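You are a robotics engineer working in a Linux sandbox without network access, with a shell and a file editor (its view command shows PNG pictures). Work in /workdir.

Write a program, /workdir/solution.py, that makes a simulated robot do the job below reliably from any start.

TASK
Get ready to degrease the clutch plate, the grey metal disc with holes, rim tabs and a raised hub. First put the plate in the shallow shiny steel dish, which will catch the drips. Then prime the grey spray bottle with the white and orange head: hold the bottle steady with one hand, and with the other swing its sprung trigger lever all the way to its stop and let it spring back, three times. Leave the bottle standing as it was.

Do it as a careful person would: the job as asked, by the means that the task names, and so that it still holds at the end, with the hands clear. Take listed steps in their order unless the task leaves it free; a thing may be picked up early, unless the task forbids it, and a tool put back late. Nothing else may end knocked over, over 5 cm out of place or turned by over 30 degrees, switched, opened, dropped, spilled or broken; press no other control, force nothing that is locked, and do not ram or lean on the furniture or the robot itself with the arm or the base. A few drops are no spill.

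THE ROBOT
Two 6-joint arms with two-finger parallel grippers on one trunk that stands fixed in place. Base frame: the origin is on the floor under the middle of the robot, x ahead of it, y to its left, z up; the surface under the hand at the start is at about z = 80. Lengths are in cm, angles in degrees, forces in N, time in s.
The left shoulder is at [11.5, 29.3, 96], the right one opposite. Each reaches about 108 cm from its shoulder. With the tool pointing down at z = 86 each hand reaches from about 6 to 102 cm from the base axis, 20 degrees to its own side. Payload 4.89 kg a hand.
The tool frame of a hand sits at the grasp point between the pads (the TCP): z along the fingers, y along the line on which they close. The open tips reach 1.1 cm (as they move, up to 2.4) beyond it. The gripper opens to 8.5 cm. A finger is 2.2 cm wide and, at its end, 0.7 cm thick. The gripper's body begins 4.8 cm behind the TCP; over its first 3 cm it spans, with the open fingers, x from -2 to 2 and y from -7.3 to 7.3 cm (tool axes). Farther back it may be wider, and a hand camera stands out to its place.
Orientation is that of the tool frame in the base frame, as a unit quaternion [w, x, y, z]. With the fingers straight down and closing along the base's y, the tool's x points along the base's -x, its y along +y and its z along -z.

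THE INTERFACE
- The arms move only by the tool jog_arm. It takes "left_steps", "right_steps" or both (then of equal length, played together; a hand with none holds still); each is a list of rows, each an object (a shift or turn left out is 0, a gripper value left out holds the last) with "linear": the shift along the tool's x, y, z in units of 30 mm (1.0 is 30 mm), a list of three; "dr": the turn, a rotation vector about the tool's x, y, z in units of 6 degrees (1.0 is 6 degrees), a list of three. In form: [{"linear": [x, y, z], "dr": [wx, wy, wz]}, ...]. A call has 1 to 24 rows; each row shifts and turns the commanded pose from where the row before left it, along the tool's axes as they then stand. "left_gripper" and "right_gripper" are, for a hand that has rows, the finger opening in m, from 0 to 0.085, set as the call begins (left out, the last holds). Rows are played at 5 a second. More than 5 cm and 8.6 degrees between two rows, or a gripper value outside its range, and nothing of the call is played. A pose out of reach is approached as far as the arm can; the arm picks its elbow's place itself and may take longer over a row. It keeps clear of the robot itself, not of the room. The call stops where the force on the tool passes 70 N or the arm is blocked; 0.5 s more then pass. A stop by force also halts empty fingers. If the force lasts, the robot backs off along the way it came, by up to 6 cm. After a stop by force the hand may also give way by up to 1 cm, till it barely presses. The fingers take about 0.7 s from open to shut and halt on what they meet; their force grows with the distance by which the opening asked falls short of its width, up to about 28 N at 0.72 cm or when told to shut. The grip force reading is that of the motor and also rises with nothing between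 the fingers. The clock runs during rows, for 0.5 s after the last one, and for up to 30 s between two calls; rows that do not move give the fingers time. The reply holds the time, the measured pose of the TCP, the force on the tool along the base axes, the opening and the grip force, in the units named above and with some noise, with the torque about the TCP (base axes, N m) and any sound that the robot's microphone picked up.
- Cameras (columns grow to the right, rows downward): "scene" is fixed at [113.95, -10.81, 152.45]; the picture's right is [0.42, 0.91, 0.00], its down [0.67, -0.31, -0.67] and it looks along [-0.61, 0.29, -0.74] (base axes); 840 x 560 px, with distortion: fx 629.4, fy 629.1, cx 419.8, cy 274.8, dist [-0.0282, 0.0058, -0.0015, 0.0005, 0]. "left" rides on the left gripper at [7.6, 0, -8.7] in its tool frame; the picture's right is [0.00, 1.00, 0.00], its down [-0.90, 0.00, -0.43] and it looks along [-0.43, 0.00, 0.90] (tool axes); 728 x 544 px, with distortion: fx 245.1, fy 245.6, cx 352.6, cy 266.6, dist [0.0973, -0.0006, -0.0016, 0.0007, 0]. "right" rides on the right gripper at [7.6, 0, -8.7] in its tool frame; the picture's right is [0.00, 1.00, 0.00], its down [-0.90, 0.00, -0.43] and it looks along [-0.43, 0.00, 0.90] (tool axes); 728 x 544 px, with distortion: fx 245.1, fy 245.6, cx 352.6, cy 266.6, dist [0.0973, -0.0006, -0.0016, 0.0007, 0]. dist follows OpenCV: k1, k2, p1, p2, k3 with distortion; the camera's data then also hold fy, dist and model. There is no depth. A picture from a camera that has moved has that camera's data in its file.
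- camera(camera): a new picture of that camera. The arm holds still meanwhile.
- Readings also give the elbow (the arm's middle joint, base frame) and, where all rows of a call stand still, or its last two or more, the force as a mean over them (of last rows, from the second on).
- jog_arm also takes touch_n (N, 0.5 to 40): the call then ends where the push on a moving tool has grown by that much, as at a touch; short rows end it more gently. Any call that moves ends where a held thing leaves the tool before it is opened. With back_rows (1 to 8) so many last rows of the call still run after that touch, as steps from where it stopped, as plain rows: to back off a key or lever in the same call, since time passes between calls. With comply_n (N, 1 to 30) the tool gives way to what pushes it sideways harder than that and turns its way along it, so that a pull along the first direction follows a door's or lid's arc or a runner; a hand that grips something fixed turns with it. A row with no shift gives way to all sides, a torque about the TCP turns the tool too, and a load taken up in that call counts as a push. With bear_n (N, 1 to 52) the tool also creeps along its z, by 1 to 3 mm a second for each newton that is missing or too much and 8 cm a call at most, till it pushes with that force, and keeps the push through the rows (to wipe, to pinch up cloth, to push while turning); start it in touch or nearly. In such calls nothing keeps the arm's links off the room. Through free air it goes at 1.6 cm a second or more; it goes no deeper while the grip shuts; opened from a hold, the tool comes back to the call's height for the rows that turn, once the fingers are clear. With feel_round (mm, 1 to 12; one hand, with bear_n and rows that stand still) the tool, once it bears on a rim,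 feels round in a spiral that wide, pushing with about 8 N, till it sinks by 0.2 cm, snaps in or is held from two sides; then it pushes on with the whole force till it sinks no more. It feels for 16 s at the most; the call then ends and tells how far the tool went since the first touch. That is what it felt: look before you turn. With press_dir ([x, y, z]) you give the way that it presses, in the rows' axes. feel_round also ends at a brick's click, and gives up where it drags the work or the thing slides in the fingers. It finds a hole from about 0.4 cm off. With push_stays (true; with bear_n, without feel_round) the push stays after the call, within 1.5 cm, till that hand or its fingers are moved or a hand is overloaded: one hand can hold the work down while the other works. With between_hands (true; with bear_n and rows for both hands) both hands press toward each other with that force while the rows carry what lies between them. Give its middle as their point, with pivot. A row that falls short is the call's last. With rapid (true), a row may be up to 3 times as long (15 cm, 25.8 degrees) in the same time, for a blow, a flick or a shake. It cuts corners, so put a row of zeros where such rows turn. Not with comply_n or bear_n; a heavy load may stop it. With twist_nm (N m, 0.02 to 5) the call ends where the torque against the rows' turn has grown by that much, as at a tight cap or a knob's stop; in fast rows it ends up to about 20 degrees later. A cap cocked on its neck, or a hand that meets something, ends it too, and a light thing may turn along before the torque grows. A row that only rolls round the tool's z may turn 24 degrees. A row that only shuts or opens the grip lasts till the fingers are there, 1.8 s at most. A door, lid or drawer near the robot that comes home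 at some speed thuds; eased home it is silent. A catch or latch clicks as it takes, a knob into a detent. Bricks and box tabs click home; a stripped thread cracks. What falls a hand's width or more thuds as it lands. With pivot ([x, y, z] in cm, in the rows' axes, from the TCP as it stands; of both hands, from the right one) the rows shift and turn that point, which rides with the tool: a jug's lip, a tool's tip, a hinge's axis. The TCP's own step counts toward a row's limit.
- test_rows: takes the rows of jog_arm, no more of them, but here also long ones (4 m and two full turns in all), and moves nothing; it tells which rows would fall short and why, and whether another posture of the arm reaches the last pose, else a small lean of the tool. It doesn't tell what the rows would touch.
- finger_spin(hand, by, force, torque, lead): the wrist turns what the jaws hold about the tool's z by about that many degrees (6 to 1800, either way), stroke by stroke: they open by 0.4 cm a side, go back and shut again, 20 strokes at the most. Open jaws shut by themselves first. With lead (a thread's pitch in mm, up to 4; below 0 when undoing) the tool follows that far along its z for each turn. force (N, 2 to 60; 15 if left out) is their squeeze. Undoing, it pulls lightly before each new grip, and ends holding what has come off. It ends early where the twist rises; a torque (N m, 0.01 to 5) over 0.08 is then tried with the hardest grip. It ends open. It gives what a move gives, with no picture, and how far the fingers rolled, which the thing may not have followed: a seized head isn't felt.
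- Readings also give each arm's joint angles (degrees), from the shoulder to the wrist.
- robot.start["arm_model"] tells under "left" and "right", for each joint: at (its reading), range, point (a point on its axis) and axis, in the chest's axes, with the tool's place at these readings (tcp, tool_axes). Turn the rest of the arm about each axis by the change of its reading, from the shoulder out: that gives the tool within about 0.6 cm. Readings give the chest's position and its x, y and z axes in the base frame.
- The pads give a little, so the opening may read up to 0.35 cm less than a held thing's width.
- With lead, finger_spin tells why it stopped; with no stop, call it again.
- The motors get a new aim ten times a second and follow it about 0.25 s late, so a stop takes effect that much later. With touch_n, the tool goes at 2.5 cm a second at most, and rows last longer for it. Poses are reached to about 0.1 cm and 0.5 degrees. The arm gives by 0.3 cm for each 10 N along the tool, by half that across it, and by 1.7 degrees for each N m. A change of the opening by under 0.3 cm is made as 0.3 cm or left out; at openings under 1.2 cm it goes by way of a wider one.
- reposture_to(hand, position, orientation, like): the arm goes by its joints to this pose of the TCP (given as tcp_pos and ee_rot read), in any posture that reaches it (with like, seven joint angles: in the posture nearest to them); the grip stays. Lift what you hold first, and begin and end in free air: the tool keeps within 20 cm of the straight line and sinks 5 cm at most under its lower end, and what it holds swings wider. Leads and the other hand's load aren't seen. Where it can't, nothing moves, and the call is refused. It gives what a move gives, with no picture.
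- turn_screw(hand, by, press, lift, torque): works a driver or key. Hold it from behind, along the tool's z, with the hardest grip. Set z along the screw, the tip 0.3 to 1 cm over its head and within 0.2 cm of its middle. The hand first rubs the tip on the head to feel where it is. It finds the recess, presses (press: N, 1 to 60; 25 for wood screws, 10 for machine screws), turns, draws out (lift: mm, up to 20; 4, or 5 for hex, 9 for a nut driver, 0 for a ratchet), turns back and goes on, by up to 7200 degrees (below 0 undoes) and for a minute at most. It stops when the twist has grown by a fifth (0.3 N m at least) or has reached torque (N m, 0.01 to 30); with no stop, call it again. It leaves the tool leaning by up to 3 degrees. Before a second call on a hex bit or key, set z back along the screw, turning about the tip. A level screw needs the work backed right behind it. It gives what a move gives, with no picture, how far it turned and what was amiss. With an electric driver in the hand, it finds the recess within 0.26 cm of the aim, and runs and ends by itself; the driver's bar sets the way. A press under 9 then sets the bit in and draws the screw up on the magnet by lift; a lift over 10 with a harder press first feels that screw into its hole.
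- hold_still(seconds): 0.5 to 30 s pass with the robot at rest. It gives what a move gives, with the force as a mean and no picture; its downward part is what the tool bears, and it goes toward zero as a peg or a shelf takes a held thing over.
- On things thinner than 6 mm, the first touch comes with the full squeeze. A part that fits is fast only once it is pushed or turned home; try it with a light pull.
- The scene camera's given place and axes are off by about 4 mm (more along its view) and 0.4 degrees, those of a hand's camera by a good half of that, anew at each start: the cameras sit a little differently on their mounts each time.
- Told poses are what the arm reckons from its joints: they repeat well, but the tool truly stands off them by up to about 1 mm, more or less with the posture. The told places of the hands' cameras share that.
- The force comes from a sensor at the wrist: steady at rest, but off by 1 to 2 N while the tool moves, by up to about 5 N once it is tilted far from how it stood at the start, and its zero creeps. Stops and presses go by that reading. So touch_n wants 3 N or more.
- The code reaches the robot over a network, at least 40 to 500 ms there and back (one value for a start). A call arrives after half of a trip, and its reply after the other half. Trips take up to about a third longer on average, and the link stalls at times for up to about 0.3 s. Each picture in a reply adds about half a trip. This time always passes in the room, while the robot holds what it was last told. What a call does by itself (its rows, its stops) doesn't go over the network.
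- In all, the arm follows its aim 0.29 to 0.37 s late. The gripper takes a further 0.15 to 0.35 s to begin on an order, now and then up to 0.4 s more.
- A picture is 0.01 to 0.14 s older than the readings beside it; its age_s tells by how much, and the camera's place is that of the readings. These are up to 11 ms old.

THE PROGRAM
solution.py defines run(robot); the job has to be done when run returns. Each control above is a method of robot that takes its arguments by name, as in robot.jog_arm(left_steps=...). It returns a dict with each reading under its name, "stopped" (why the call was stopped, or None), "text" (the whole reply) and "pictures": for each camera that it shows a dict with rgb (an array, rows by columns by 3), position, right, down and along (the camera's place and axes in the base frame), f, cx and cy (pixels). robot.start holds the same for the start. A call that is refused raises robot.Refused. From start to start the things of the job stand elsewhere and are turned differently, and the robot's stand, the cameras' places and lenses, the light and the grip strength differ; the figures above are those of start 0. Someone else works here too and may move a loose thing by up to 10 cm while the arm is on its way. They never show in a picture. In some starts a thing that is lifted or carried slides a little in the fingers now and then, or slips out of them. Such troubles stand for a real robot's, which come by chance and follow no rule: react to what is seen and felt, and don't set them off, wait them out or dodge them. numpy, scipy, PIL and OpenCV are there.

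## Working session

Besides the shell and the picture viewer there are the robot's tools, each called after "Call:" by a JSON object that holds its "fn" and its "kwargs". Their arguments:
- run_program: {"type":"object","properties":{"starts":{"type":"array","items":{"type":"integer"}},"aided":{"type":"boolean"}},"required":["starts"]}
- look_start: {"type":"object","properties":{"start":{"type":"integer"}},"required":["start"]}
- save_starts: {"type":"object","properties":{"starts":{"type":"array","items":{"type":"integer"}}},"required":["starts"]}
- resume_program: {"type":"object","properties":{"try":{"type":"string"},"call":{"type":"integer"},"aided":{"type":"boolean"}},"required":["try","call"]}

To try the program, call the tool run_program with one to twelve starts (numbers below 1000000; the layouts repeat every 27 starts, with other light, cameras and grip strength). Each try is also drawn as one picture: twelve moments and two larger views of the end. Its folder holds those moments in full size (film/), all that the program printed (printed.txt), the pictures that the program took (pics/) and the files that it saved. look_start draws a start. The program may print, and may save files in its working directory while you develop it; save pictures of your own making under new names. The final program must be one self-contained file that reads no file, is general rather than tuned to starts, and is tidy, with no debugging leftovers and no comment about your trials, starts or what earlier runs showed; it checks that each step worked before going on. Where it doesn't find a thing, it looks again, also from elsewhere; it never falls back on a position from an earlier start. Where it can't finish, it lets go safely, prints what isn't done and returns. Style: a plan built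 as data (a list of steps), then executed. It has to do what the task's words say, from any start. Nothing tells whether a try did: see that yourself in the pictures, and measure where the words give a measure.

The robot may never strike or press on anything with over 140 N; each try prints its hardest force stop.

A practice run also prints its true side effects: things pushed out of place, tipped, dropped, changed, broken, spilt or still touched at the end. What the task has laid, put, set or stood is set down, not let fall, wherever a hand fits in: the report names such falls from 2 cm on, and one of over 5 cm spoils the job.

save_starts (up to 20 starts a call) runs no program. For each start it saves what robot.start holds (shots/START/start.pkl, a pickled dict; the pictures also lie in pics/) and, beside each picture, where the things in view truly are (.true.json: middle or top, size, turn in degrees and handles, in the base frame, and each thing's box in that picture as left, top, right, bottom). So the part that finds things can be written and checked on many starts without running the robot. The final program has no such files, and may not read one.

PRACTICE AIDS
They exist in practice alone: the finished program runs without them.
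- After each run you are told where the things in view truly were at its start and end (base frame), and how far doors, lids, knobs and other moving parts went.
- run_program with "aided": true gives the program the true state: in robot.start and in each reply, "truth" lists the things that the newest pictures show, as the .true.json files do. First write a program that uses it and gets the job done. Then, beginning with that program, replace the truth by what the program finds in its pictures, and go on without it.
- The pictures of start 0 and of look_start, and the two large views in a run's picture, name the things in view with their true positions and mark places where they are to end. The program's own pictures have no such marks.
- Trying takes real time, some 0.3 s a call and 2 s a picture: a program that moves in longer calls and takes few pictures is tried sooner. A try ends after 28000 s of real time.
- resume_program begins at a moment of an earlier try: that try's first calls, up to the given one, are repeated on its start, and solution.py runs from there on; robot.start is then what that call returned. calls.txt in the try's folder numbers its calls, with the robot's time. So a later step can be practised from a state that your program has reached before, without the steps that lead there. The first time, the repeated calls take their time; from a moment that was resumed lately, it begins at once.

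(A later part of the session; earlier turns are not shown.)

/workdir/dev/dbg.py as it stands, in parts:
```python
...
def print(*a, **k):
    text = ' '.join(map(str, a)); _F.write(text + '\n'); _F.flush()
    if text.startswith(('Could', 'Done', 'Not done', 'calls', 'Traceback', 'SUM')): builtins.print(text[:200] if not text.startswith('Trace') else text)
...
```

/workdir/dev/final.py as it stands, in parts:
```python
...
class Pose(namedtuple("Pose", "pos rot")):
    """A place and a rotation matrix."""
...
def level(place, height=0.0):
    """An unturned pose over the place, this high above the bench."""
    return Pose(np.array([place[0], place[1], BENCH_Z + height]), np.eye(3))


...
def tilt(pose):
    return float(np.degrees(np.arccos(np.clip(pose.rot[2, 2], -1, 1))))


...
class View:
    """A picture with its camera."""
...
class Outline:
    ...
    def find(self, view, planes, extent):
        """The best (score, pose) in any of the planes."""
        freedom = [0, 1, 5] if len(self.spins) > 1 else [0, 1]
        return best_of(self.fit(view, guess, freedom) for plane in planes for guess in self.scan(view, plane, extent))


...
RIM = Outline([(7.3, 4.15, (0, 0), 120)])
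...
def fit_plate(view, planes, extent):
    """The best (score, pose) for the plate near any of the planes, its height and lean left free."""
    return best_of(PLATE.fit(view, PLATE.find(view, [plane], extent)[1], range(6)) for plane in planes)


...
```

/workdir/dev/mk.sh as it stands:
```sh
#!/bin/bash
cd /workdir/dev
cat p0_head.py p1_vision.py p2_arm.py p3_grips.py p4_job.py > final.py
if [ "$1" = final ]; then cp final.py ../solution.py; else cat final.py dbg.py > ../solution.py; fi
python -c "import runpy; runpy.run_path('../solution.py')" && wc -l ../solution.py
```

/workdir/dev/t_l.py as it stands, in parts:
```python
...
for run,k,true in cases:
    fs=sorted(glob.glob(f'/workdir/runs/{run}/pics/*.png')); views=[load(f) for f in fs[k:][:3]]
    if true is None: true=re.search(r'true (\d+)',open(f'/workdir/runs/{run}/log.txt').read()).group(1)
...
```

```bash
cd /workdir/runs; sed -n '/== stand/,$p' 037_start262/log.txt | grep -v "   bottle" | cut -c1-170
```

```text
== stand the bottle up #7 t9
   righting left az -90 dip 25 10
   closed bottle 4.22 27.5
   closed neck 3.23 27.6
      B ((41.4, -4.2, 91.1), -27.0, 24) #38 t56 follow<tip_up<stand_bottle<act L[42.6 -4.  95.6] R[ 48.1 -36.  122. ]
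      B ((39.5, -8.1, 91.3), -27.0, 2) #39 t60 follow<tip_up<stand_bottle<act L[39.9 -9.7 95.6] R[ 48. -36. 122.]
   STOP stopped in row 2 (left hand): the force on the tool changed by as much as was asked; the commanded pose now li #40 t61 follow<slide<nudge<tip_up L[39.9 -9.7 95.6]
      B ((43.5, 0.6, 83.7), -27.0, 84) #44 t72 follow<tip_up<stand_bottle<act L[46.2  3.9 85.2] R[ 48.1 -36.  122. ]
      B ((40.4, -5.9, 82.3), -27.0, 94) #45 t77 follow<tip_up<stand_bottle<act L[43.3 -2.3 83.1] R[ 48.1 -36.  122. ]
   setback: the bottle did not follow the hand
Could not stand the bottle up: the bottle did not follow the hand.
== raise the hands #45 t77
      B ((39.9, -5.6, 82.2), -20.0, 95) #46 t79 set_fingers<let_go<free_hands<act L[43.3 -2.3 83.1] R[ 48. -36. 122.]
== find the plate, the dish and the bottle #50 t88
   found [array([68.44, -0.11, 80.  ]), array([63.42, 24.72, 80.  ]), array([ 37.02, -16.11,  83.29])] err [0.44 0.49] err [-0.28 -0.08] 
== stand the bottle up #53 t88
   righting left az -90 dip 35 10
      B ((40.2, -5.8, 82.2), -21.0, 95) #79 t118 set_fingers<close_on<g<take_neck L[42.  -3.2 83.1] R[ 48. -36. 122.]
   closed bottle 4.25 27.6
   closed neck 3.23 27.9
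      B ((40.7, -4.0, 91.2), -21.0, 23) #83 t136 follow<tip_up<stand_bottle<act L[41.9 -3.5 95.8] R[ 48. -36. 122.]
      B ((39.3, -8.1, 91.4), -21.0, 3) #84 t139 follow<tip_up<stand_bottle<act L[39.8 -9.6 95.9] R[ 48. -36. 122.]
   STOP stopped in row 2 (left hand): the force on the tool changed by as much as was asked; the commanded pose now li #85 t140 follow<slide<nudge<tip_up L[39.8 -9.6 95.9
      B ((38.7, -7.6, 91.2), -26.0, 0) #89 t143 set_fingers<let_go<free_hands<stand_bottle L[39.8 -9.6 95.9] R[ 48. -36. 122.]
   found [array([68.44, -0.1 , 80.  ]), array([63.55, 24.55, 80.  ]), array([39.65, -7.86, 80.  ])] err [0.44 0.5 ] err [-0.15 -0.25] err [-0.01 -0.19] -1
Done: the plate lies in the dish, and the bottle is primed and stands.
SUM travel [] angles [] ['left az -90 dip 25', 'left az -90 dip 35']
calls 97 cpu 31
```

```bash
cd /workdir/dev; ./mk.sh final; cmp final.py ../solution.py && echo same
```

```text
1232 ../solution.py
same
```

Call:
{"fn": "run_program", "kwargs": {"starts": [2000,2001,2002,2003,2004,2005,2006,2007,2008]}}

```text
start 2000: the program ran to its end; ended at 296 s after 199 calls; force stops 0; side effects: none; picture: runs/038_start2000/film.png
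truly, at the start (base frame, cm): clutch plate middle [98.6, 10.8, 81.7], turned -75.0 degrees; bolt dish middle [73.4, 34.9, 82.1], turned 179.0 degrees; degreaser spray middle [43.1, -9.4, 91.2], turned -52.0 degrees; degreaser spray trigger middle [41.2, -7.0, 98.0], turned to -0.0 degrees (shut 0.0, open 20.0); charging cable middle [68.4, 58.8, 81.9]; taped parcel middle [77.4, 59.4, 82.5], turned -90.0 degrees; large USB plug middle [52.3, 72.6, 80.3], turned 79.0 degrees; small USB plug middle [73.2, 75.7, 80.3], turned 163.0 degrees
truly, at the end (base frame, cm): clutch plate middle [73.4, 34.9, 83.6], turned -76.0 degrees; bolt dish middle [73.4, 34.9, 82.1], turned 179.0 degrees; degreaser spray middle [43.2, -9.4, 91.2], turned -52.0 degrees; degreaser spray trigger middle [41.3, -7.0, 98.0], turned to -0.0 degrees (shut 0.0, open 20.0)
truly, parts that move: degreaser spray trigger turns from 0 (shut) to 20 (open) degrees: -0 at the start, -0 to 20 on the way, -0 at the end
Could not carry the plate to the dish: the left hand was stopped in row 8 (left hand): the held thing left the tool; the commanded pose is now the measured one.
Done: the plate lies in the dish, and the bottle is primed and stands.

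start 2001: the program ran to its end; ended at 406 s after 235 calls; force stops 0; side effects: none; picture: runs/038_start2001/film.png
truly, at the start (base frame, cm): clutch plate middle [78.5, 2.8, 81.7], turned 91.0 degrees; bolt dish middle [82.4, 24.0, 82.1], turned 84.0 degrees; degreaser spray middle [46.7, 13.8, 91.2], turned -31.0 degrees; degreaser spray trigger middle [44.0, 15.4, 98.0], turned to -0.0 degrees (shut 0.0, open 20.0); charging cable middle [63.4, 53.8, 81.9]; taped parcel middle [72.4, 54.4, 82.5], turned -90.0 degrees; toothbrush middle [89.1, -13.1, 80.7], turned 125.0 degrees; small USB plug middle [68.2, 70.7, 80.3], turned 163.0 degrees
truly, at the end (base frame, cm): clutch plate middle [82.4, 24.0, 83.6], turned 97.0 degrees; bolt dish middle [82.4, 24.0, 82.1], turned 83.0 degrees; degreaser spray middle [46.7, 13.9, 91.2], turned -30.0 degrees; degreaser spray trigger middle [44.1, 15.4, 98.0], turned to -0.0 degrees (shut 0.0, open 20.0)
truly, parts that move: degreaser spray trigger turns from 0 (shut) to 20 (open) degrees: -0 at the start, -0 to 20 on the way, -0 at the end
Could not carry the plate to the dish: the left hand was stopped in row 10 (left hand): the held thing left the tool; the commanded pose is now the measured one.
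Could not set the plate down in the dish: the left hand was stopped in row 2 (left hand): the held thing left the tool; the commanded pose is now the measured one.
Done: the plate lies in the dish, and the bottle is primed and stands.

start 2002: the program ran to its end; ended at 286 s after 196 calls; force stops 0; side effects: none; picture: runs/038_start2002/film.png
truly, at the start (base frame, cm): clutch plate middle [74.6, -2.0, 81.7], turned 94.0 degrees; bolt dish middle [65.8, 28.7, 82.1], turned 29.0 degrees; degreaser spray middle [47.2, -2.8, 91.2], turned 132.0 degrees; degreaser spray trigger middle [49.2, -5.1, 98.0], turned to -0.0 degrees (shut 0.0, open 20.0); charging cable middle [63.4, 58.8, 81.9]; toothbrush middle [89.1, -8.1, 80.7], turned 125.0 degrees
truly, at the end (base frame, cm): clutch plate middle [65.9, 28.7, 83.6], turned 95.0 degrees; bolt dish middle [65.9, 28.7, 82.1], turned 29.0 degrees; degreaser spray middle [47.2, -2.8, 91.2], turned 131.0 degrees; degreaser spray trigger middle [49.2, -5.1, 98.0], turned to -0.0 degrees (shut 0.0, open 20.0)
truly, parts that move: degreaser spray trigger turns from 0 (shut) to 20 (open) degrees: -0 at the start, -0 to 20 on the way, -0 at the end
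Could not grip the plate by its hub: the plate is not where it was.
Done: the plate lies in the dish, and the bottle is primed and stands.

start 2003: the program ran to its end; ended at 283 s after 174 calls; force stops 0; side effects: none; picture: runs/038_start2003/film.png
truly, at the start (base frame, cm): clutch plate middle [83.6, 23.6, 81.7], turned 47.0 degrees; bolt dish middle [63.3, 9.8, 82.1], turned 106.0 degrees; degreaser spray middle [57.1, -20.9, 91.2], turned 169.0 degrees; degreaser spray trigger middle [60.1, -21.4, 98.0], turned to -0.0 degrees (shut 0.0, open 20.0); charging cable middle [63.4, 53.8, 81.9]; taped parcel middle [72.4, 54.4, 82.5], turned -90.0 degrees
truly, at the end (base frame, cm): clutch plate middle [63.2, 9.8, 83.6], turned 48.0 degrees; bolt dish middle [63.3, 9.8, 82.1], turned 106.0 degrees; degreaser spray middle [57.1, -20.9, 91.2], turned 169.0 degrees; degreaser spray trigger middle [60.1, -21.5, 98.0], turned to -0.0 degrees (shut 0.0, open 20.0)
truly, parts that move: degreaser spray trigger turns from 0 (shut) to 20 (open) degrees: -0 at the start, -0 to 20 on the way, -0 at the end
Done: the plate lies in the dish, and the bottle is primed and stands.

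start 2004: the program ran to its end; ended at 230 s after 180 calls; force stops 0; side effects: none; picture: runs/038_start2004/film.png
truly, at the start (base frame, cm): clutch plate middle [67.5, -8.3, 81.7], turned -145.0 degrees; bolt dish middle [61.2, 20.6, 82.1], turned -59.0 degrees; degreaser spray middle [46.3, -27.2, 91.2], turned 37.0 degrees; degreaser spray trigger middle [43.9, -29.1, 98.0], turned to -0.0 degrees (shut 0.0, open 20.0); charging cable middle [58.4, 48.8, 81.9]; taped parcel middle [67.4, 49.4, 82.5], turned -90.0 degrees; toothbrush middle [84.1, -18.1, 80.7], turned 125.0 degrees; fan cowl middle [83.9, -50.0, 82.3], turned -60.0 degrees
truly, at the end (base frame, cm): clutch plate middle [61.2, 20.5, 83.6], turned -144.0 degrees; bolt dish middle [61.2, 20.5, 82.1], turned -59.0 degrees; degreaser spray middle [46.4, -27.2, 91.2], turned 38.0 degrees; degreaser spray trigger middle [44.0, -29.1, 98.0], turned to -0.0 degrees (shut 0.0, open 20.0); charging cable middle [58.4, 48.8, 81.9]
truly, parts that move: degreaser spray trigger turns from 0 (shut) to 20 (open) degrees: -0 at the start, -0 to 20 on the way, -0 at the end
Done: the plate lies in the dish, and the bottle is primed and stands.

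start 2005: the program ran to its end; ended at 346 s after 224 calls; force stops 0; side effects: none; picture: runs/038_start2005/film.png
truly, at the start (base frame, cm): clutch plate middle [88.0, 14.0, 81.7], turned -133.0 degrees; bolt dish middle [64.2, -3.8, 82.1], turned -65.0 degrees; degreaser spray middle [40.8, -12.5, 91.2], turned -30.0 degrees; degreaser spray trigger middle [38.1, -10.9, 98.0], turned to -0.0 degrees (shut 0.0, open 20.0); charging cable middle [63.4, 53.8, 81.9]; taped parcel middle [72.4, 54.4, 82.5], turned -90.0 degrees; small USB plug middle [68.2, 70.7, 80.3], turned 163.0 degrees; long spanner middle [85.8, 67.0, 80.4], turned -3.0 degrees
truly, at the end (base frame, cm): clutch plate middle [64.2, -3.8, 83.6], turned -130.0 degrees; bolt dish middle [64.2, -3.8, 82.1], turned -65.0 degrees; degreaser spray middle [40.9, -12.4, 91.2], turned -30.0 degrees; degreaser spray trigger middle [38.2, -10.8, 98.0], turned to -0.0 degrees (shut 0.0, open 20.0)
truly, parts that move: degreaser spray trigger turns from 0 (shut) to 20 (open) degrees: -0 at the start, -0 to 20 on the way, -0 at the end
Could not grip the plate by its hub: the plate is not where it was.
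Could not carry the plate to the dish: the left hand was stopped in row 15 (left hand): the held thing left the tool; the commanded pose is now the measured one.
Done: the plate lies in the dish, and the bottle is primed and stands.

start 2006: the program ran to its end; ended at 215 s after 169 calls; force stops 0; side effects: none; picture: runs/038_start2006/film.png
truly, at the start (base frame, cm): clutch plate middle [65.3, 1.3, 81.7], turned -25.0 degrees; bolt dish middle [72.0, 26.6, 82.1], turned 53.0 degrees; degreaser spray middle [38.1, -16.1, 91.2], turned -65.0 degrees; degreaser spray trigger middle [36.9, -13.3, 98.0], turned to -0.0 degrees (shut 0.0, open 20.0); charging cable middle [58.4, 53.8, 81.9]; taped parcel middle [67.4, 54.4, 82.5], turned -90.0 degrees; toothbrush middle [84.1, -13.1, 80.7], turned 125.0 degrees; small USB plug middle [63.2, 70.7, 80.3], turned 163.0 degrees
truly, at the end (base frame, cm): clutch plate middle [72.0, 26.6, 83.6], turned -25.0 degrees; bolt dish middle [72.0, 26.6, 82.1], turned 53.0 degrees; degreaser spray middle [38.1, -16.2, 91.2], turned -66.0 degrees; degreaser spray trigger middle [36.9, -13.4, 98.0], turned to -0.0 degrees (shut 0.0, open 20.0)
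truly, parts that move: degreaser spray trigger turns from 0 (shut) to 20 (open) degrees: -0 at the start, -0 to 20 on the way, -0 at the end
Done: the plate lies in the dish, and the bottle is primed and stands.

start 2007: the program ran to its end; ended at 258 s after 187 calls; force stops 0; side effects: none; picture: runs/038_start2007/film.png
truly, at the start (base frame, cm): clutch plate middle [80.3, 18.7, 81.7], turned -33.0 degrees; bolt dish middle [58.7, 2.8, 82.1], turned -15.0 degrees; degreaser spray middle [37.8, -23.0, 91.2], turned -53.0 degrees; degreaser spray trigger middle [35.9, -20.6, 98.0], turned to -0.0 degrees (shut 0.0, open 20.0); charging cable middle [58.4, 53.8, 81.9]; taped parcel middle [67.4, 54.4, 82.5], turned -90.0 degrees
truly, at the end (base frame, cm): clutch plate middle [58.7, 2.8, 83.6], turned -36.0 degrees; bolt dish middle [58.7, 2.8, 82.1], turned -15.0 degrees; degreaser spray middle [37.8, -23.1, 91.2], turned -53.0 degrees; degreaser spray trigger middle [35.9, -20.6, 98.0], turned to -0.0 degrees (shut 0.0, open 20.0); charging cable middle [58.4, 53.8, 81.9]
truly, parts that move: degreaser spray trigger turns from 0 (shut) to 20 (open) degrees: -0 at the start, -0 to 20 on the way, -0 at the end
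Done: the plate lies in the dish, and the bottle is primed and stands.

start 2008: the program ran to its end; ended at 322 s after 186 calls; force stops 0; side effects: none; picture: runs/038_start2008/film.png
truly, at the start (base frame, cm): clutch plate middle [82.1, 9.7, 81.7], turned -110.0 degrees; bolt dish middle [82.3, 30.5, 82.1], turned 34.0 degrees; degreaser spray middle [53.8, 15.0, 91.2], turned 146.0 degrees; degreaser spray trigger middle [56.4, 13.3, 98.0], turned to -0.0 degrees (shut 0.0, open 20.0); charging cable middle [63.4, 58.8, 81.9]; taped parcel middle [72.4, 59.4, 82.5], turned -90.0 degrees; large USB plug middle [47.3, 72.6, 80.3], turned 79.0 degrees; small USB plug middle [68.2, 75.7, 80.3], turned 163.0 degrees; toothbrush middle [89.1, -8.1, 80.7], turned 125.0 degrees; long spanner middle [85.8, 72.0, 80.4], turned -3.0 degrees
truly, at the end (base frame, cm): clutch plate middle [82.3, 30.4, 83.6], turned -112.0 degrees; bolt dish middle [82.3, 30.4, 82.1], turned 34.0 degrees; degreaser spray middle [53.8, 15.1, 91.2], turned 145.0 degrees; degreaser spray trigger middle [56.3, 13.3, 98.0], turned to -0.0 degrees (shut 0.0, open 20.0)
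truly, parts that move: degreaser spray trigger turns from 0 (shut) to 20 (open) degrees: -0 at the start, -0 to 20 on the way, -0 at the end
Could not grip the plate by its hub: the plate is not where it was.
Done: the plate lies in the dish, and the bottle is primed and stands.
```

View /workdir/runs/038_start2001/film.png

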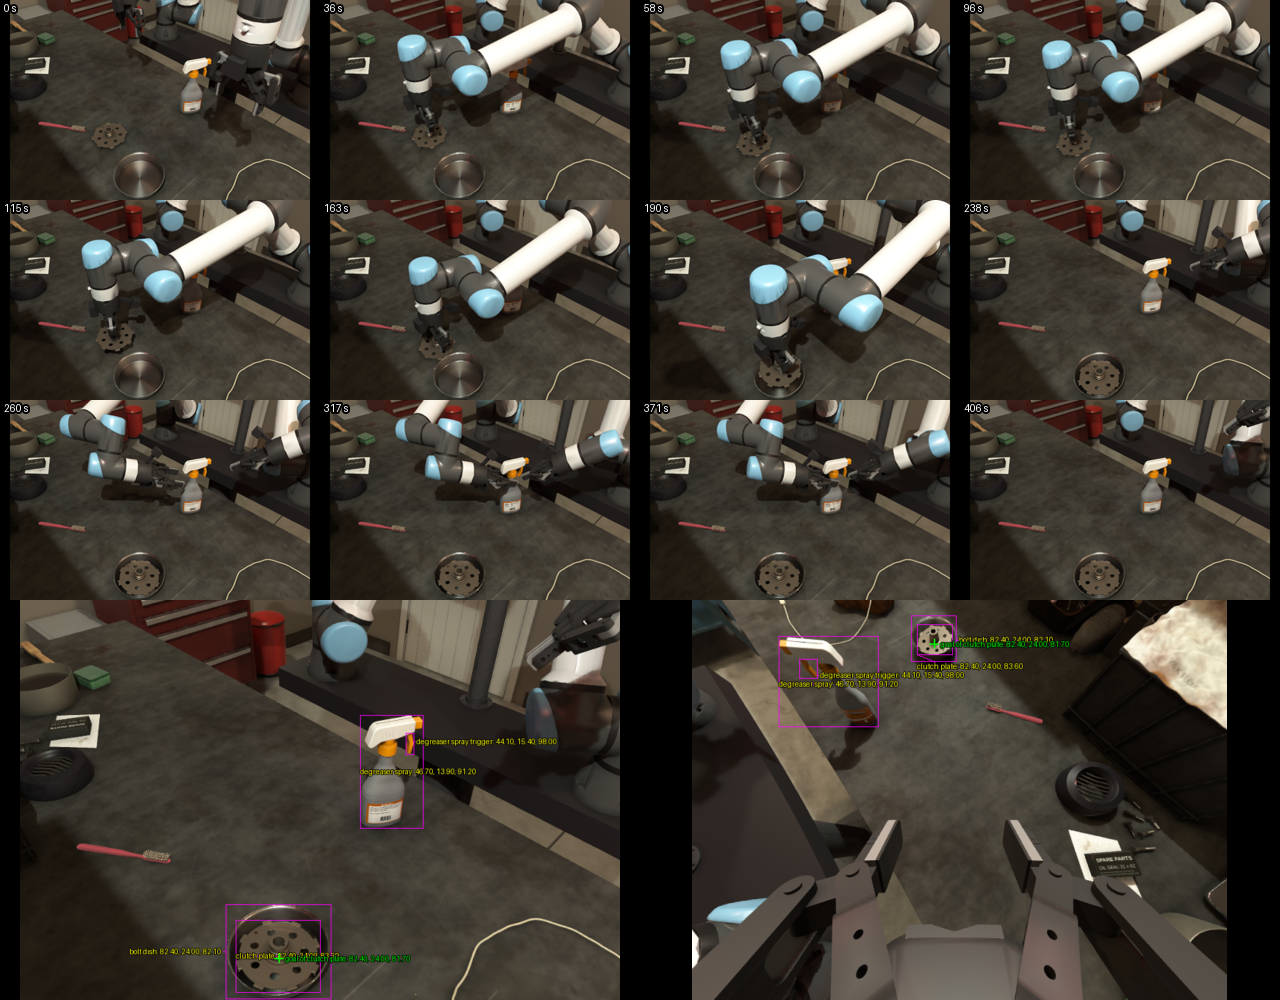

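Call:
{"fn": "run_program", "kwargs": {"starts": [2009,2010,2011,2012,2013,2014,2015,2016]}}

```text
start 2009: the program ran to its end; ended at 265 s after 182 calls; force stops 0; side effects: none; picture: runs/039_start2009/film.png
truly, at the start (base frame, cm): clutch plate middle [80.9, 25.7, 81.7], turned 138.0 degrees; bolt dish middle [61.1, -6.6, 82.1], turned -83.0 degrees; degreaser spray middle [29.7, -5.9, 91.2], turned -49.0 degrees; degreaser spray trigger middle [27.7, -3.5, 98.0], turned to -0.0 degrees (shut 0.0, open 20.0); charging cable middle [58.4, 53.8, 81.9]; taped parcel middle [67.4, 54.4, 82.5], turned -90.0 degrees; toothbrush middle [84.1, -13.1, 80.7], turned 125.0 degrees
truly, at the end (base frame, cm): clutch plate middle [61.0, -6.6, 83.6], turned 142.0 degrees; bolt dish middle [61.1, -6.6, 82.1], turned -84.0 degrees; degreaser spray middle [29.8, -5.8, 91.2], turned -49.0 degrees; degreaser spray trigger middle [27.8, -3.5, 98.0], turned to -0.0 degrees (shut 0.0, open 20.0)
truly, parts that move: degreaser spray trigger turns from 0 (shut) to 20 (open) degrees: -0 at the start, -0 to 20 on the way, -0 at the end
Done: the plate lies in the dish, and the bottle is primed and stands.

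start 2010: the program ran to its end; ended at 246 s after 192 calls; force stops 0; side effects: none; picture: runs/039_start2010/film.png
truly, at the start (base frame, cm): clutch plate middle [93.4, 22.3, 81.7], turned -144.0 degrees; bolt dish middle [68.6, 12.3, 82.1], turned 29.0 degrees; degreaser spray middle [49.0, 11.7, 91.2], turned -112.0 degrees; degreaser spray trigger middle [50.2, 14.5, 98.0], turned to -0.0 degrees (shut 0.0, open 20.0); charging cable middle [63.4, 53.8, 81.9]; taped parcel middle [72.4, 54.4, 82.5], turned -90.0 degrees; large USB plug middle [47.3, 67.6, 80.3], turned 79.0 degrees; small USB plug middle [68.1, 70.7, 80.3], turned 163.0 degrees
truly, at the end (base frame, cm): clutch plate middle [68.6, 12.3, 83.6], turned -144.0 degrees; bolt dish middle [68.6, 12.3, 82.1], turned 29.0 degrees; degreaser spray middle [48.9, 11.7, 91.2], turned -112.0 degrees; degreaser spray trigger middle [50.1, 14.5, 98.0], turned to -0.0 degrees (shut 0.0, open 20.0)
truly, parts that move: degreaser spray trigger turns from 0 (shut) to 20 (open) degrees: -0 at the start, -0 to 20 on the way, -0 at the end
Could not grip the plate by its hub: the plate is not where it was.
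Done: the plate lies in the dish, and the bottle is primed and stands.

start 2011: the program ran to its end; ended at 261 s after 183 calls; force stops 0; side effects: none; picture: runs/039_start2011/film.png
truly, at the start (base frame, cm): clutch plate middle [92.9, 22.7, 81.7], turned -164.0 degrees; bolt dish middle [74.0, 24.3, 82.1], turned -100.0 degrees; degreaser spray middle [49.9, -23.9, 91.2], turned -31.0 degrees; degreaser spray trigger middle [47.2, -22.3, 98.0], turned to -0.0 degrees (shut 0.0, open 20.0); charging cable middle [63.4, 48.8, 81.9]; taped parcel middle [72.4, 49.4, 82.5], turned -90.0 degrees; small USB plug middle [68.2, 65.7, 80.3], turned 163.0 degrees; long spanner middle [85.8, 62.0, 80.4], turned -3.0 degrees; large USB plug middle [47.3, 62.6, 80.3], turned 79.0 degrees; toothbrush middle [89.1, -18.1, 80.7], turned 125.0 degrees
truly, at the end (base frame, cm): clutch plate middle [73.9, 24.2, 83.6], turned -164.0 degrees; bolt dish middle [73.9, 24.2, 82.1], turned -100.0 degrees; degreaser spray middle [49.9, -23.8, 91.2], turned -31.0 degrees; degreaser spray trigger middle [47.3, -22.2, 98.0], turned to -0.0 degrees (shut 0.0, open 20.0); charging cable middle [63.4, 48.8, 81.9]
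truly, parts that move: degreaser spray trigger turns from 0 (shut) to 20 (open) degrees: -0 at the start, -0 to 20 on the way, -0 at the end
Done: the plate lies in the dish, and the bottle is primed and stands.

start 2012: the program ran to its end; ended at 237 s after 180 calls; force stops 0; side effects: none; picture: runs/039_start2012/film.png
truly, at the start (base frame, cm): clutch plate middle [94.1, 9.0, 81.7], turned -33.0 degrees; bolt dish middle [61.7, 18.3, 82.1], turned 163.0 degrees; degreaser spray middle [44.1, -8.6, 91.2], turned 163.0 degrees; degreaser spray trigger middle [47.0, -9.5, 98.0], turned to -0.0 degrees (shut 0.0, open 20.0); toothbrush middle [89.1, -13.1, 80.7], turned 125.0 degrees; fan cowl middle [88.9, -45.0, 82.3], turned -60.0 degrees; charging cable middle [63.4, 53.8, 81.9]; oil seal box middle [78.8, -62.4, 81.3], turned -28.0 degrees; taped parcel middle [72.4, 54.4, 82.5], turned -90.0 degrees; paper sheet middle [77.6, -62.7, 80.0], its own corners [[77.2, -51.1, 80.0], [69.5, -66.2, 80.0], [78.2, -73.7, 80.0], [85.3, -59.8, 80.0]], 100% lying open
truly, at the end (base frame, cm): clutch plate middle [61.7, 18.2, 83.6], turned -33.0 degrees; bolt dish middle [61.7, 18.2, 82.1], turned 163.0 degrees; degreaser spray middle [44.1, -8.5, 91.2], turned 164.0 degrees; degreaser spray trigger middle [47.0, -9.4, 98.0], turned to -0.0 degrees (shut 0.0, open 20.0)
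truly, parts that move: degreaser spray trigger turns from 0 (shut) to 20 (open) degrees: -0 at the start, -0 to 20 on the way, -0 at the end
Done: the plate lies in the dish, and the bottle is primed and stands.

start 2013: the program ran to its end; ended at 234 s after 195 calls; force stops 0; side effects: none; picture: runs/039_start2013/film.png
truly, at the start (base frame, cm): clutch plate middle [88.8, 19.3, 81.7], turned 59.0 degrees; bolt dish middle [70.0, 30.3, 82.1], turned -79.0 degrees; degreaser spray middle [50.9, -25.5, 91.2], turned -40.0 degrees; degreaser spray trigger middle [48.6, -23.5, 98.0], turned to -0.0 degrees (shut 0.0, open 20.0); charging cable middle [68.4, 53.8, 81.9]; taped parcel middle [77.4, 54.4, 82.5], turned -90.0 degrees; large USB plug middle [52.3, 67.6, 80.3], turned 79.0 degrees; toothbrush middle [94.1, -13.1, 80.7], turned 125.0 degrees
truly, at the end (base frame, cm): clutch plate middle [69.8, 30.2, 83.6], turned 59.0 degrees; bolt dish middle [69.8, 30.2, 82.1], turned -79.0 degrees; degreaser spray middle [51.0, -25.4, 91.2], turned -40.0 degrees; degreaser spray trigger middle [48.7, -23.4, 98.0], turned to -0.0 degrees (shut 0.0, open 20.0)
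truly, parts that move: degreaser spray trigger turns from 0 (shut) to 20 (open) degrees: -0 at the start, -0 to 20 on the way, -0 at the end
Done: the plate lies in the dish, and the bottle is primed and stands.

start 2014: the program ran to its end; ended at 230 s after 178 calls; force stops 0; side effects: none; picture: runs/039_start2014/film.png
truly, at the start (base frame, cm): clutch plate middle [68.8, 8.5, 81.7], turned -172.0 degrees; bolt dish middle [70.9, 33.8, 82.1], turned -78.0 degrees; degreaser spray middle [47.3, -14.9, 91.2], turned -42.0 degrees; degreaser spray trigger middle [45.0, -12.9, 98.0], turned to -0.0 degrees (shut 0.0, open 20.0); charging cable middle [63.4, 53.8, 81.9]
truly, at the end (base frame, cm): clutch plate middle [70.9, 33.8, 83.6], turned -172.0 degrees; bolt dish middle [70.9, 33.8, 82.1], turned -78.0 degrees; degreaser spray middle [47.3, -14.9, 91.2], turned -42.0 degrees; degreaser spray trigger middle [45.1, -12.9, 98.0], turned to -0.0 degrees (shut 0.0, open 20.0)
truly, parts that move: degreaser spray trigger turns from 0 (shut) to 20 (open) degrees: -0 at the start, -0 to 20 on the way, -0 at the end
Done: the plate lies in the dish, and the bottle is primed and stands.

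start 2015: the program ran to its end; ended at 260 s after 180 calls; force stops 0; side effects: none; picture: runs/039_start2015/film.png
truly, at the start (base frame, cm): clutch plate middle [74.3, -3.8, 81.7], turned -11.0 degrees; bolt dish middle [82.3, 27.8, 82.1], turned -147.0 degrees; degreaser spray middle [49.1, -2.6, 91.2], turned 139.0 degrees; degreaser spray trigger middle [51.4, -4.6, 98.0], turned to -0.0 degrees (shut 0.0, open 20.0); charging cable middle [63.4, 53.8, 81.9]; taped parcel middle [72.4, 54.4, 82.5], turned -90.0 degrees
truly, at the end (base frame, cm): clutch plate middle [82.3, 27.6, 83.6], turned -9.0 degrees; bolt dish middle [82.3, 27.6, 82.1], turned -145.0 degrees; degreaser spray middle [49.1, -2.5, 91.2], turned 138.0 degrees; degreaser spray trigger middle [51.4, -4.6, 98.0], turned to -0.0 degrees (shut 0.0, open 20.0)
truly, parts that move: degreaser spray trigger turns from 0 (shut) to 20 (open) degrees: -0 at the start, -0 to 20 on the way, -0 at the end
Done: the plate lies in the dish, and the bottle is primed and stands.

start 2016: the program ran to its end; ended at 312 s after 194 calls; force stops 0; side effects: none; picture: runs/039_start2016/film.png
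truly, at the start (base frame, cm): clutch plate middle [94.1, 12.5, 81.7], turned -118.0 degrees; bolt dish middle [68.8, 2.1, 82.1], turned 71.0 degrees; degreaser spray middle [44.7, -17.0, 91.2], turned 167.0 degrees; degreaser spray trigger middle [47.7, -17.7, 98.0], turned to -0.0 degrees (shut 0.0, open 20.0); charging cable middle [63.4, 48.8, 81.9]; taped parcel middle [72.4, 49.4, 82.5], turned -90.0 degrees; toothbrush middle [89.1, -18.1, 80.7], turned 125.0 degrees; fan cowl middle [88.9, -50.0, 82.3], turned -60.0 degrees; small USB plug middle [68.2, 65.7, 80.3], turned 163.0 degrees; large USB plug middle [47.3, 62.6, 80.3], turned 79.0 degrees; oil seal box middle [78.8, -67.4, 81.3], turned -28.0 degrees; paper sheet middle [77.6, -67.7, 80.0], its own corners [[77.2, -56.1, 80.0], [69.5, -71.2, 80.0], [78.2, -78.7, 80.0], [85.3, -64.8, 80.0]], 100% lying open; 40 mm case bolt middle [96.0, -59.4, 80.7], turned -90.0 degrees; 35 mm case bolt middle [89.7, -64.4, 80.7], turned -110.0 degrees; 40 mm case bolt middle [93.1, -62.4, 80.7], turned -65.0 degrees; long spanner middle [85.8, 62.0, 80.4], turned -3.0 degrees
truly, at the end (base frame, cm): clutch plate middle [68.7, 2.1, 83.6], turned -113.0 degrees; bolt dish middle [68.7, 2.1, 82.1], turned 71.0 degrees; degreaser spray middle [44.7, -17.1, 91.2], turned 167.0 degrees; degreaser spray trigger middle [47.7, -17.8, 98.0], turned to -0.0 degrees (shut 0.0, open 20.0); charging cable middle [63.4, 48.8, 81.9]
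truly, parts that move: degreaser spray trigger turns from 0 (shut) to 20 (open) degrees: -0 at the start, -0 to 20 on the way, -0 at the end
Could not grip the plate by its hub: the plate is not where it was.
Done: the plate lies in the dish, and the bottle is primed and stands.
```

Call:
{"fn": "run_program", "kwargs": {"starts": [2017,2018,2019,2020,2021,2022,2023,2024,2025,2026]}}

```text
start 2017: the program ran to its end; ended at 557 s after 385 calls; force stops 0; side effects: spray was pushed out of place; picture: runs/040_start2017/film.png
truly, at the start (base frame, cm): clutch plate middle [68.0, -0.6, 81.7], turned 115.0 degrees; bolt dish middle [63.7, 24.8, 82.1], turned 42.0 degrees; degreaser spray middle [40.5, -5.9, 82.3], turned -25.0 degrees; degreaser spray trigger middle [40.6, 1.5, 81.7], turned to -0.0 degrees (shut 0.0, open 20.0); charging cable middle [58.4, 58.8, 81.9]; taped parcel middle [67.4, 59.4, 82.5], turned -90.0 degrees; toothbrush middle [84.1, -8.1, 80.7], turned 125.0 degrees
truly, at the end (base frame, cm): clutch plate middle [63.6, 24.8, 83.6], turned 114.0 degrees; bolt dish middle [63.7, 24.8, 82.1], turned 42.0 degrees; degreaser spray middle [40.6, -3.6, 91.2], turned -28.0 degrees; degreaser spray trigger middle [37.9, -2.2, 98.0], turned to -0.0 degrees (shut 0.0, open 20.0)
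truly, parts that move: degreaser spray trigger turns from 0 (shut) to 20 (open) degrees: -0 at the start, -0 to 20 on the way, -0 at the end
Could not set the plate down in the dish: the plate does not come over the middle of the dish.
Could not stand the bottle up: the bottle is not where it was.
Could not stand the bottle up: the bottle is not where it was.
Could not stand the bottle up: the bottle is not where it was.
Done: the plate lies in the dish, and the bottle is primed and stands.

start 2018: the program ran to its end; ended at 246 s after 174 calls; force stops 0; side effects: none; picture: runs/040_start2018/film.png
truly, at the start (base frame, cm): clutch plate middle [87.7, 10.5, 81.7], turned 149.0 degrees; bolt dish middle [61.2, 3.4, 82.1], turned -158.0 degrees; degreaser spray middle [56.9, -35.5, 91.2], turned 161.0 degrees; degreaser spray trigger middle [59.8, -36.5, 98.0], turned to -0.0 degrees (shut 0.0, open 20.0); charging cable middle [63.4, 48.8, 81.9]; taped parcel middle [72.4, 49.4, 82.5], turned -90.0 degrees; toothbrush middle [89.1, -18.1, 80.7], turned 125.0 degrees
truly, at the end (base frame, cm): clutch plate middle [61.2, 3.4, 83.6], turned 149.0 degrees; bolt dish middle [61.2, 3.4, 82.1], turned -158.0 degrees; degreaser spray middle [56.9, -35.5, 91.2], turned 161.0 degrees; degreaser spray trigger middle [59.8, -36.4, 98.0], turned to -0.0 degrees (shut 0.0, open 20.0); charging cable middle [63.4, 48.8, 81.9]
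truly, parts that move: degreaser spray trigger turns from 0 (shut) to 20 (open) degrees: -0 at the start, -0 to 20 on the way, -0 at the end
Done: the plate lies in the dish, and the bottle is primed and stands.

start 2019: the program ran to its end; ended at 257 s after 182 calls; force stops 0; side effects: none; picture: runs/040_start2019/film.png
truly, at the start (base frame, cm): clutch plate middle [79.1, 28.4, 81.7], turned 77.0 degrees; bolt dish middle [59.3, 31.8, 82.1], turned -107.0 degrees; degreaser spray middle [46.4, -5.0, 91.2], turned -57.0 degrees; degreaser spray trigger middle [44.8, -2.4, 98.0], turned to -0.0 degrees (shut 0.0, open 20.0); charging cable middle [58.4, 58.8, 81.9]; toothbrush middle [84.1, -8.1, 80.7], turned 125.0 degrees; taped parcel middle [67.4, 59.4, 82.5], turned -90.0 degrees; large USB plug middle [42.3, 72.6, 80.3], turned 79.0 degrees
truly, at the end (base frame, cm): clutch plate middle [59.3, 31.8, 83.6], turned 76.0 degrees; bolt dish middle [59.3, 31.8, 82.1], turned -107.0 degrees; degreaser spray middle [46.4, -5.0, 91.2], turned -58.0 degrees; degreaser spray trigger middle [44.8, -2.4, 98.0], turned to -0.0 degrees (shut 0.0, open 20.0)
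truly, parts that move: degreaser spray trigger turns from 0 (shut) to 20 (open) degrees: -0 at the start, -0 to 20 on the way, -0 at the end
Could not grip the plate by its hub: the plate is not where it was.
Done: the plate lies in the dish, and the bottle is primed and stands.

start 2020: the program ran to its end; ended at 333 s after 212 calls; force stops 0; side effects: none; picture: runs/040_start2020/film.png
truly, at the start (base frame, cm): clutch plate middle [94.8, 9.5, 81.7], turned -2.0 degrees; bolt dish middle [71.5, 32.1, 82.1], turned 157.0 degrees; degreaser spray middle [44.5, -20.3, 91.2], turned -44.0 degrees; degreaser spray trigger middle [42.3, -18.2, 98.0], turned to -0.0 degrees (shut 0.0, open 20.0); charging cable middle [63.4, 53.8, 81.9]; taped parcel middle [72.4, 54.4, 82.5], turned -90.0 degrees; small USB plug middle [68.2, 70.7, 80.3], turned 163.0 degrees; toothbrush middle [89.1, -13.1, 80.7], turned 125.0 degrees; large USB plug middle [47.3, 67.6, 80.3], turned 79.0 degrees; long spanner middle [85.8, 67.0, 80.4], turned -3.0 degrees; fan cowl middle [88.9, -45.0, 82.3], turned -60.0 degrees
truly, at the end (base frame, cm): clutch plate middle [71.5, 32.1, 83.6], turned -1.0 degrees; bolt dish middle [71.5, 32.1, 82.1], turned 157.0 degrees; degreaser spray middle [44.5, -20.3, 91.2], turned -44.0 degrees; degreaser spray trigger middle [42.3, -18.2, 98.0], turned to -0.0 degrees (shut 0.0, open 20.0)
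truly, parts that move: degreaser spray trigger turns from 0 (shut) to 20 (open) degrees: -0 at the start, -0 to 20 on the way, -0 at the end
Could not carry the plate to the dish: the left hand was stopped in row 7 (left hand): the held thing left the tool; the commanded pose is now the measured one.
Could not grip the plate by its hub: the plate is not where it was.
Done: the plate lies in the dish, and the bottle is primed and stands.

start 2021: the program ran to its end; ended at 239 s after 182 calls; force stops 0; side effects: none; picture: runs/040_start2021/film.png
truly, at the start (base frame, cm): clutch plate middle [73.1, -5.6, 81.7], turned 94.0 degrees; bolt dish middle [82.4, 11.0, 82.1], turned -173.0 degrees; degreaser spray middle [52.6, 3.6, 91.2], turned -58.0 degrees; degreaser spray trigger middle [50.9, 6.2, 98.0], turned to -0.0 degrees (shut 0.0, open 20.0); charging cable middle [63.4, 58.8, 81.9]; toothbrush middle [89.1, -8.1, 80.7], turned 125.0 degrees; taped parcel middle [72.4, 59.4, 82.5], turned -90.0 degrees; fan cowl middle [88.9, -40.0, 82.3], turned -60.0 degrees
truly, at the end (base frame, cm): clutch plate middle [82.3, 11.0, 83.6], turned 95.0 degrees; bolt dish middle [82.4, 11.0, 82.1], turned -172.0 degrees; degreaser spray middle [52.7, 3.6, 91.2], turned -58.0 degrees; degreaser spray trigger middle [51.1, 6.2, 98.0], turned to -0.0 degrees (shut 0.0, open 20.0)
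truly, parts that move: degreaser spray trigger turns from 0 (shut) to 20 (open) degrees: -0 at the start, -0 to 20 on the way, -0 at the end
Done: the plate lies in the dish, and the bottle is primed and stands.

start 2022: the program ran to its end; ended at 215 s after 176 calls; force stops 0; side effects: none; picture: runs/040_start2022/film.png
truly, at the start (base frame, cm): clutch plate middle [82.2, 20.6, 81.7], turned -173.0 degrees; bolt dish middle [62.6, 26.2, 82.1], turned -146.0 degrees; degreaser spray middle [44.2, -22.9, 91.2], turned -51.0 degrees; degreaser spray trigger middle [42.2, -20.6, 98.0], turned to -0.0 degrees (shut 0.0, open 20.0); charging cable middle [63.4, 58.8, 81.9]; taped parcel middle [72.4, 59.4, 82.5], turned -90.0 degrees
truly, at the end (base frame, cm): clutch plate middle [62.9, 26.2, 83.6], turned -172.0 degrees; bolt dish middle [62.9, 26.2, 82.1], turned -145.0 degrees; degreaser spray middle [44.2, -22.9, 91.2], turned -51.0 degrees; degreaser spray trigger middle [42.3, -20.5, 98.0], turned to -0.0 degrees (shut 0.0, open 20.0)
truly, parts that move: degreaser spray trigger turns from 0 (shut) to 20 (open) degrees: -0 at the start, -0 to 20 on the way, -0 at the end
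Done: the plate lies in the dish, and the bottle is primed and stands.

start 2023: the program ran to its end; ended at 299 s after 185 calls; force stops 0; side effects: none; picture: runs/040_start2023/film.png
truly, at the start (base frame, cm): clutch plate middle [86.6, 26.0, 81.7], turned -142.0 degrees; bolt dish middle [60.0, 24.7, 82.1], turned 24.0 degrees; degreaser spray middle [36.5, -21.7, 91.2], turned -72.0 degrees; degreaser spray trigger middle [35.6, -18.8, 98.0], turned to -0.0 degrees (shut 0.0, open 20.0); charging cable middle [58.4, 53.8, 81.9]; taped parcel middle [67.4, 54.4, 82.5], turned -90.0 degrees; small USB plug middle [63.2, 70.7, 80.3], turned 163.0 degrees; long spanner middle [80.8, 67.0, 80.4], turned -3.0 degrees; large USB plug middle [42.3, 67.6, 80.3], turned 79.0 degrees; toothbrush middle [84.1, -13.1, 80.7], turned 125.0 degrees; short spanner middle [90.1, 69.6, 80.3], turned -88.0 degrees
truly, at the end (base frame, cm): clutch plate middle [59.9, 24.7, 83.6], turned -143.0 degrees; bolt dish middle [59.9, 24.7, 82.1], turned 24.0 degrees; degreaser spray middle [36.6, -21.7, 91.2], turned -72.0 degrees; degreaser spray trigger middle [35.7, -18.8, 98.0], turned to -0.0 degrees (shut 0.0, open 20.0)
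truly, parts that move: degreaser spray trigger turns from 0 (shut) to 20 (open) degrees: -0 at the start, -0 to 20 on the way, -0 at the end
Done: the plate lies in the dish, and the bottle is primed and stands.

start 2024: the program ran to its end; ended at 233 s after 178 calls; force stops 0; side effects: none; picture: runs/040_start2024/film.png
truly, at the start (base frame, cm): clutch plate middle [84.0, 24.2, 81.7], turned -132.0 degrees; bolt dish middle [62.0, 7.9, 82.1], turned -16.0 degrees; degreaser spray middle [36.9, 3.6, 91.2], turned -122.0 degrees; degreaser spray trigger middle [38.5, 6.2, 98.0], turned to -0.0 degrees (shut 0.0, open 20.0); charging cable middle [58.4, 53.8, 81.9]; taped parcel middle [67.4, 54.4, 82.5], turned -90.0 degrees; toothbrush middle [84.1, -13.1, 80.7], turned 125.0 degrees; small USB plug middle [63.2, 70.7, 80.3], turned 163.0 degrees; large USB plug middle [42.3, 67.6, 80.3], turned 79.0 degrees; long spanner middle [80.8, 67.0, 80.4], turned -3.0 degrees
truly, at the end (base frame, cm): clutch plate middle [62.0, 7.8, 83.6], turned -132.0 degrees; bolt dish middle [62.0, 7.8, 82.1], turned -16.0 degrees; degreaser spray middle [37.0, 3.5, 91.2], turned -125.0 degrees; degreaser spray trigger middle [38.7, 6.0, 98.0], turned to -0.0 degrees (shut 0.0, open 20.0); charging cable middle [58.4, 53.8, 81.9]
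truly, parts that move: degreaser spray trigger turns from 0 (shut) to 20 (open) degrees: -0 at the start, -0 to 20 on the way, -0 at the end
Done: the plate lies in the dish, and the bottle is primed and stands.

start 2025: the program ran to its end; ended at 214 s after 175 calls; force stops 0; side effects: none; picture: runs/040_start2025/film.png
truly, at the start (base frame, cm): clutch plate middle [83.9, 15.3, 81.7], turned -91.0 degrees; bolt dish middle [63.1, 22.5, 82.1], turned 91.0 degrees; degreaser spray middle [48.4, 7.1, 91.2], turned -133.0 degrees; degreaser spray trigger middle [50.5, 9.4, 98.0], turned to -0.0 degrees (shut 0.0, open 20.0); charging cable middle [63.4, 53.8, 81.9]; taped parcel middle [72.4, 54.4, 82.5], turned -90.0 degrees; large USB plug middle [47.3, 67.6, 80.3], turned 79.0 degrees; toothbrush middle [89.1, -13.1, 80.7], turned 125.0 degrees; small USB plug middle [68.2, 70.7, 80.3], turned 163.0 degrees
truly, at the end (base frame, cm): clutch plate middle [63.1, 22.5, 83.6], turned -91.0 degrees; bolt dish middle [63.1, 22.5, 82.1], turned 91.0 degrees; degreaser spray middle [48.3, 7.1, 91.2], turned -130.0 degrees; degreaser spray trigger middle [50.3, 9.5, 98.0], turned to -0.0 degrees (shut 0.0, open 20.0)
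truly, parts that move: degreaser spray trigger turns from 0 (shut) to 20 (open) degrees: -0 at the start, -0 to 20 on the way, -0 at the end
Done: the plate lies in the dish, and the bottle is primed and stands.

start 2026: the program ran to its end; ended at 211 s after 168 calls; force stops 0; side effects: none; picture: runs/040_start2026/film.png
truly, at the start (base frame, cm): clutch plate middle [97.1, 16.7, 81.7], turned 48.0 degrees; bolt dish middle [69.7, 3.5, 82.1], turned -17.0 degrees; degreaser spray middle [46.7, -19.7, 91.2], turned -89.0 degrees; degreaser spray trigger middle [46.6, -16.6, 98.0], turned to -0.0 degrees (shut 0.0, open 20.0); charging cable middle [68.4, 48.8, 81.9]; toothbrush middle [94.1, -18.1, 80.7], turned 125.0 degrees
truly, at the end (base frame, cm): clutch plate middle [69.7, 3.5, 83.6], turned 48.0 degrees; bolt dish middle [69.7, 3.5, 82.1], turned -17.0 degrees; degreaser spray middle [46.8, -19.6, 91.2], turned -89.0 degrees; degreaser spray trigger middle [46.8, -16.6, 98.0], turned to -0.0 degrees (shut 0.0, open 20.0)
truly, parts that move: degreaser spray trigger turns from 0 (shut) to 20 (open) degrees: -0 at the start, -0 to 20 on the way, -0 at the end
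Done: the plate lies in the dish, and the bottle is primed and stands.
```

```bash
cd /workdir/dev; cat > t_dd.py <<'E'
exec(open('final.py').read())
import json,glob,sys
from PIL import Image
np.set_printoptions(precision=2,suppress=True,linewidth=200)
def load(f):
    d=json.load(open(f[:-3]+'json')); d['rgb']=np.array(Image.open(f).convert('RGB')); return View(d,'scene' in f)
run=sys.argv[1]; D=level([float(sys.argv[2]),float(sys.argv[3])])
for f in sorted(glob.glob(f'/workdir/runs/{run}/pics/*.png'))[int(sys.argv[4]):int(sys.argv[5])]:
    v=load(f); s,p=RIM.find(v,[D],1.2); s2,p2=RIM.find(v,[D],12)
    txt=''
    if 'left' in f:
        C=np.column_stack([[0,1,0],[-0.90,0,-0.43],[-0.43,0,0.90]]); C=C/np.linalg.norm(C,axis=0)
        R=v.camera.rot@C.T; T=Pose(v.camera.pos-R@np.array([7.6,0,-8.7]),R)
        sp,pp=fit_plate(v,[Pose(T.pos-h*Z,np.eye(3)) for h in (3.2,3.9,4.6)],3.5)
        txt='tcp %s plate s%.2f %s tilt %.1f'%(T.pos,sp,pp.pos,tilt(pp))
    print(f.split('/')[-1],'near s%.2f'%s,(p.pos-D.pos)[:2],'wide s%.2f'%s2,(p2.pos-D.pos)[:2],txt)
E
python t_dd.py 040_start2017 63.7 24.8 10 42
```

```text
026_scene.png near s0.67 [ 0.87 -1.08] wide s0.71 [ 1.13 -1.03] 
027_right.png near s0.56 [-0.24 -0.48] wide s0.56 [-0.24 -0.48] 
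028_left.png near s0.00 [-1.2 -1.2] wide s0.12 [-2.91 -5.51] tcp [68.02 -0.71 88.02] plate s0.51 [68.03 -0.89 84.66] tilt 0.4
029_scene.png near s0.67 [ 0.87 -1.08] wide s0.71 [ 1.14 -1.04] 
030_right.png near s0.55 [-0.22 -0.5 ] wide s0.55 [-0.22 -0.5 ] 
033_left.png near s0.37 [ 0.01 -0.54] wide s0.37 [ 0.01 -0.54] tcp [66.53  8.81 88.04] plate s0.52 [66.54  8.58 84.68] tilt 0.7
034_scene.png near s0.57 [ 1.14 -0.94] wide s0.57 [ 1.15 -0.95] 
035_right.png near s0.42 [ 0.16 -0.53] wide s0.52 [-1.74 -4.24] 
039_left.png near s0.59 [-0.15 -0.3 ] wide s0.59 [-0.15 -0.3 ] tcp [65.22 16.52 89.08] plate s0.44 [65.22 16.33 85.69] tilt 0.8
040_scene.png near s0.35 [ 1.14 -0.96] wide s0.40 [ 2.9  -4.43] 
041_right.png near s0.30 [ 0.25 -0.19] wide s0.37 [ 0.72 -3.39] 
044_left.png near s0.35 [-0.03 -0.59] wide s0.32 [ 0.38 -0.68] tcp [63.79 24.86 89.1 ] plate s0.42 [63.73 24.74 85.88] tilt 0.8
045_scene.png near s0.52 [ 1.14 -1.16] wide s0.52 [ 1.14 -1.16] 
046_right.png near s0.41 [-0.29 -0.36] wide s0.47 [-2.17 -5.23] 
048_left.png near s0.33 [ 0.26 -1.23] wide s0.39 [ 0.24 -0.43] tcp [63.86 24.29 89.04] plate s0.40 [63.82 24.17 85.71] tilt 1.0
049_scene.png near s0.49 [ 1.15 -1.04] wide s0.49 [ 1.16 -1.04] 
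050_right.png near s0.40 [ 0.29 -0.02] wide s0.42 [-2.26 -5.5 ] 
052_left.png near s0.35 [ 0.21 -0.48] wide s0.35 [ 0.21 -0.48] tcp [64.08 23.93 89.13] plate s0.42 [64.01 23.74 85.74] tilt 0.6
053_scene.png near s0.47 [ 0.81 -0.89] wide s0.47 [ 1.17 -1.05] 
054_right.png near s0.43 [ 0.32 -0.07] wide s0.43 [ 0.32 -0.07] 
056_left.png near s0.31 [ 0.51 -1.08] wide s0.36 [ 0.19 -0.43] tcp [64.12 24.55 89.02] plate s0.40 [64.07 24.46 85.77] tilt 1.9
057_scene.png near s0.51 [ 0.84 -1.08] wide s0.51 [ 1.16 -1.05] 
058_right.png near s0.40 [-0.33  0.16] wide s0.45 [-2.21 -5.29] 
060_left.png near s0.27 [-0.09 -0.66] wide s0.52 [-0.09 -0.23] tcp [64.25 24.18 89.16] plate s0.41 [64.17 24.07 85.9 ] tilt 1.5
061_scene.png near s0.49 [ 0.84 -1.07] wide s0.50 [ 1.23 -1.05] 
062_right.png near s0.41 [-0.31  0.15] wide s0.43 [-2.25 -5.34] 
077_scene.png near s0.71 [ 1.14 -1.  ] wide s0.71 [ 1.14 -1.  ] 
078_left.png near s0.78 [-0.23 -0.51] wide s0.78 [-0.22 -0.51] tcp [ 47.88  36.06 122.03] plate s0.13 [ 47.21  37.5  117.99] tilt 0.8
079_right.png near s0.71 [-0.2  -0.54] wide s0.71 [-0.2  -0.53] 
086_left.png near s0.26 [ 0.06 -0.55] wide s0.26 [ 0.06 -0.55] tcp [68.14  0.07 92.21] plate s0.13 [66.1  -1.42 88.43] tilt 1.7
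088_left.png near s0.00 [ 1.  -0.4] wide s0.13 [10.38 -7.68] tcp [68.06 -0.69 87.19] plate s0.18 [70.44 -4.01 82.47] tilt 1.0
091_left.png near s0.00 [-1.2 -1.2] wide s0.10 [ 8.2  -8.85] tcp [68.04 -0.76 83.16] plate s0.59 [68.14 -0.76 79.95] tilt 0.7
```

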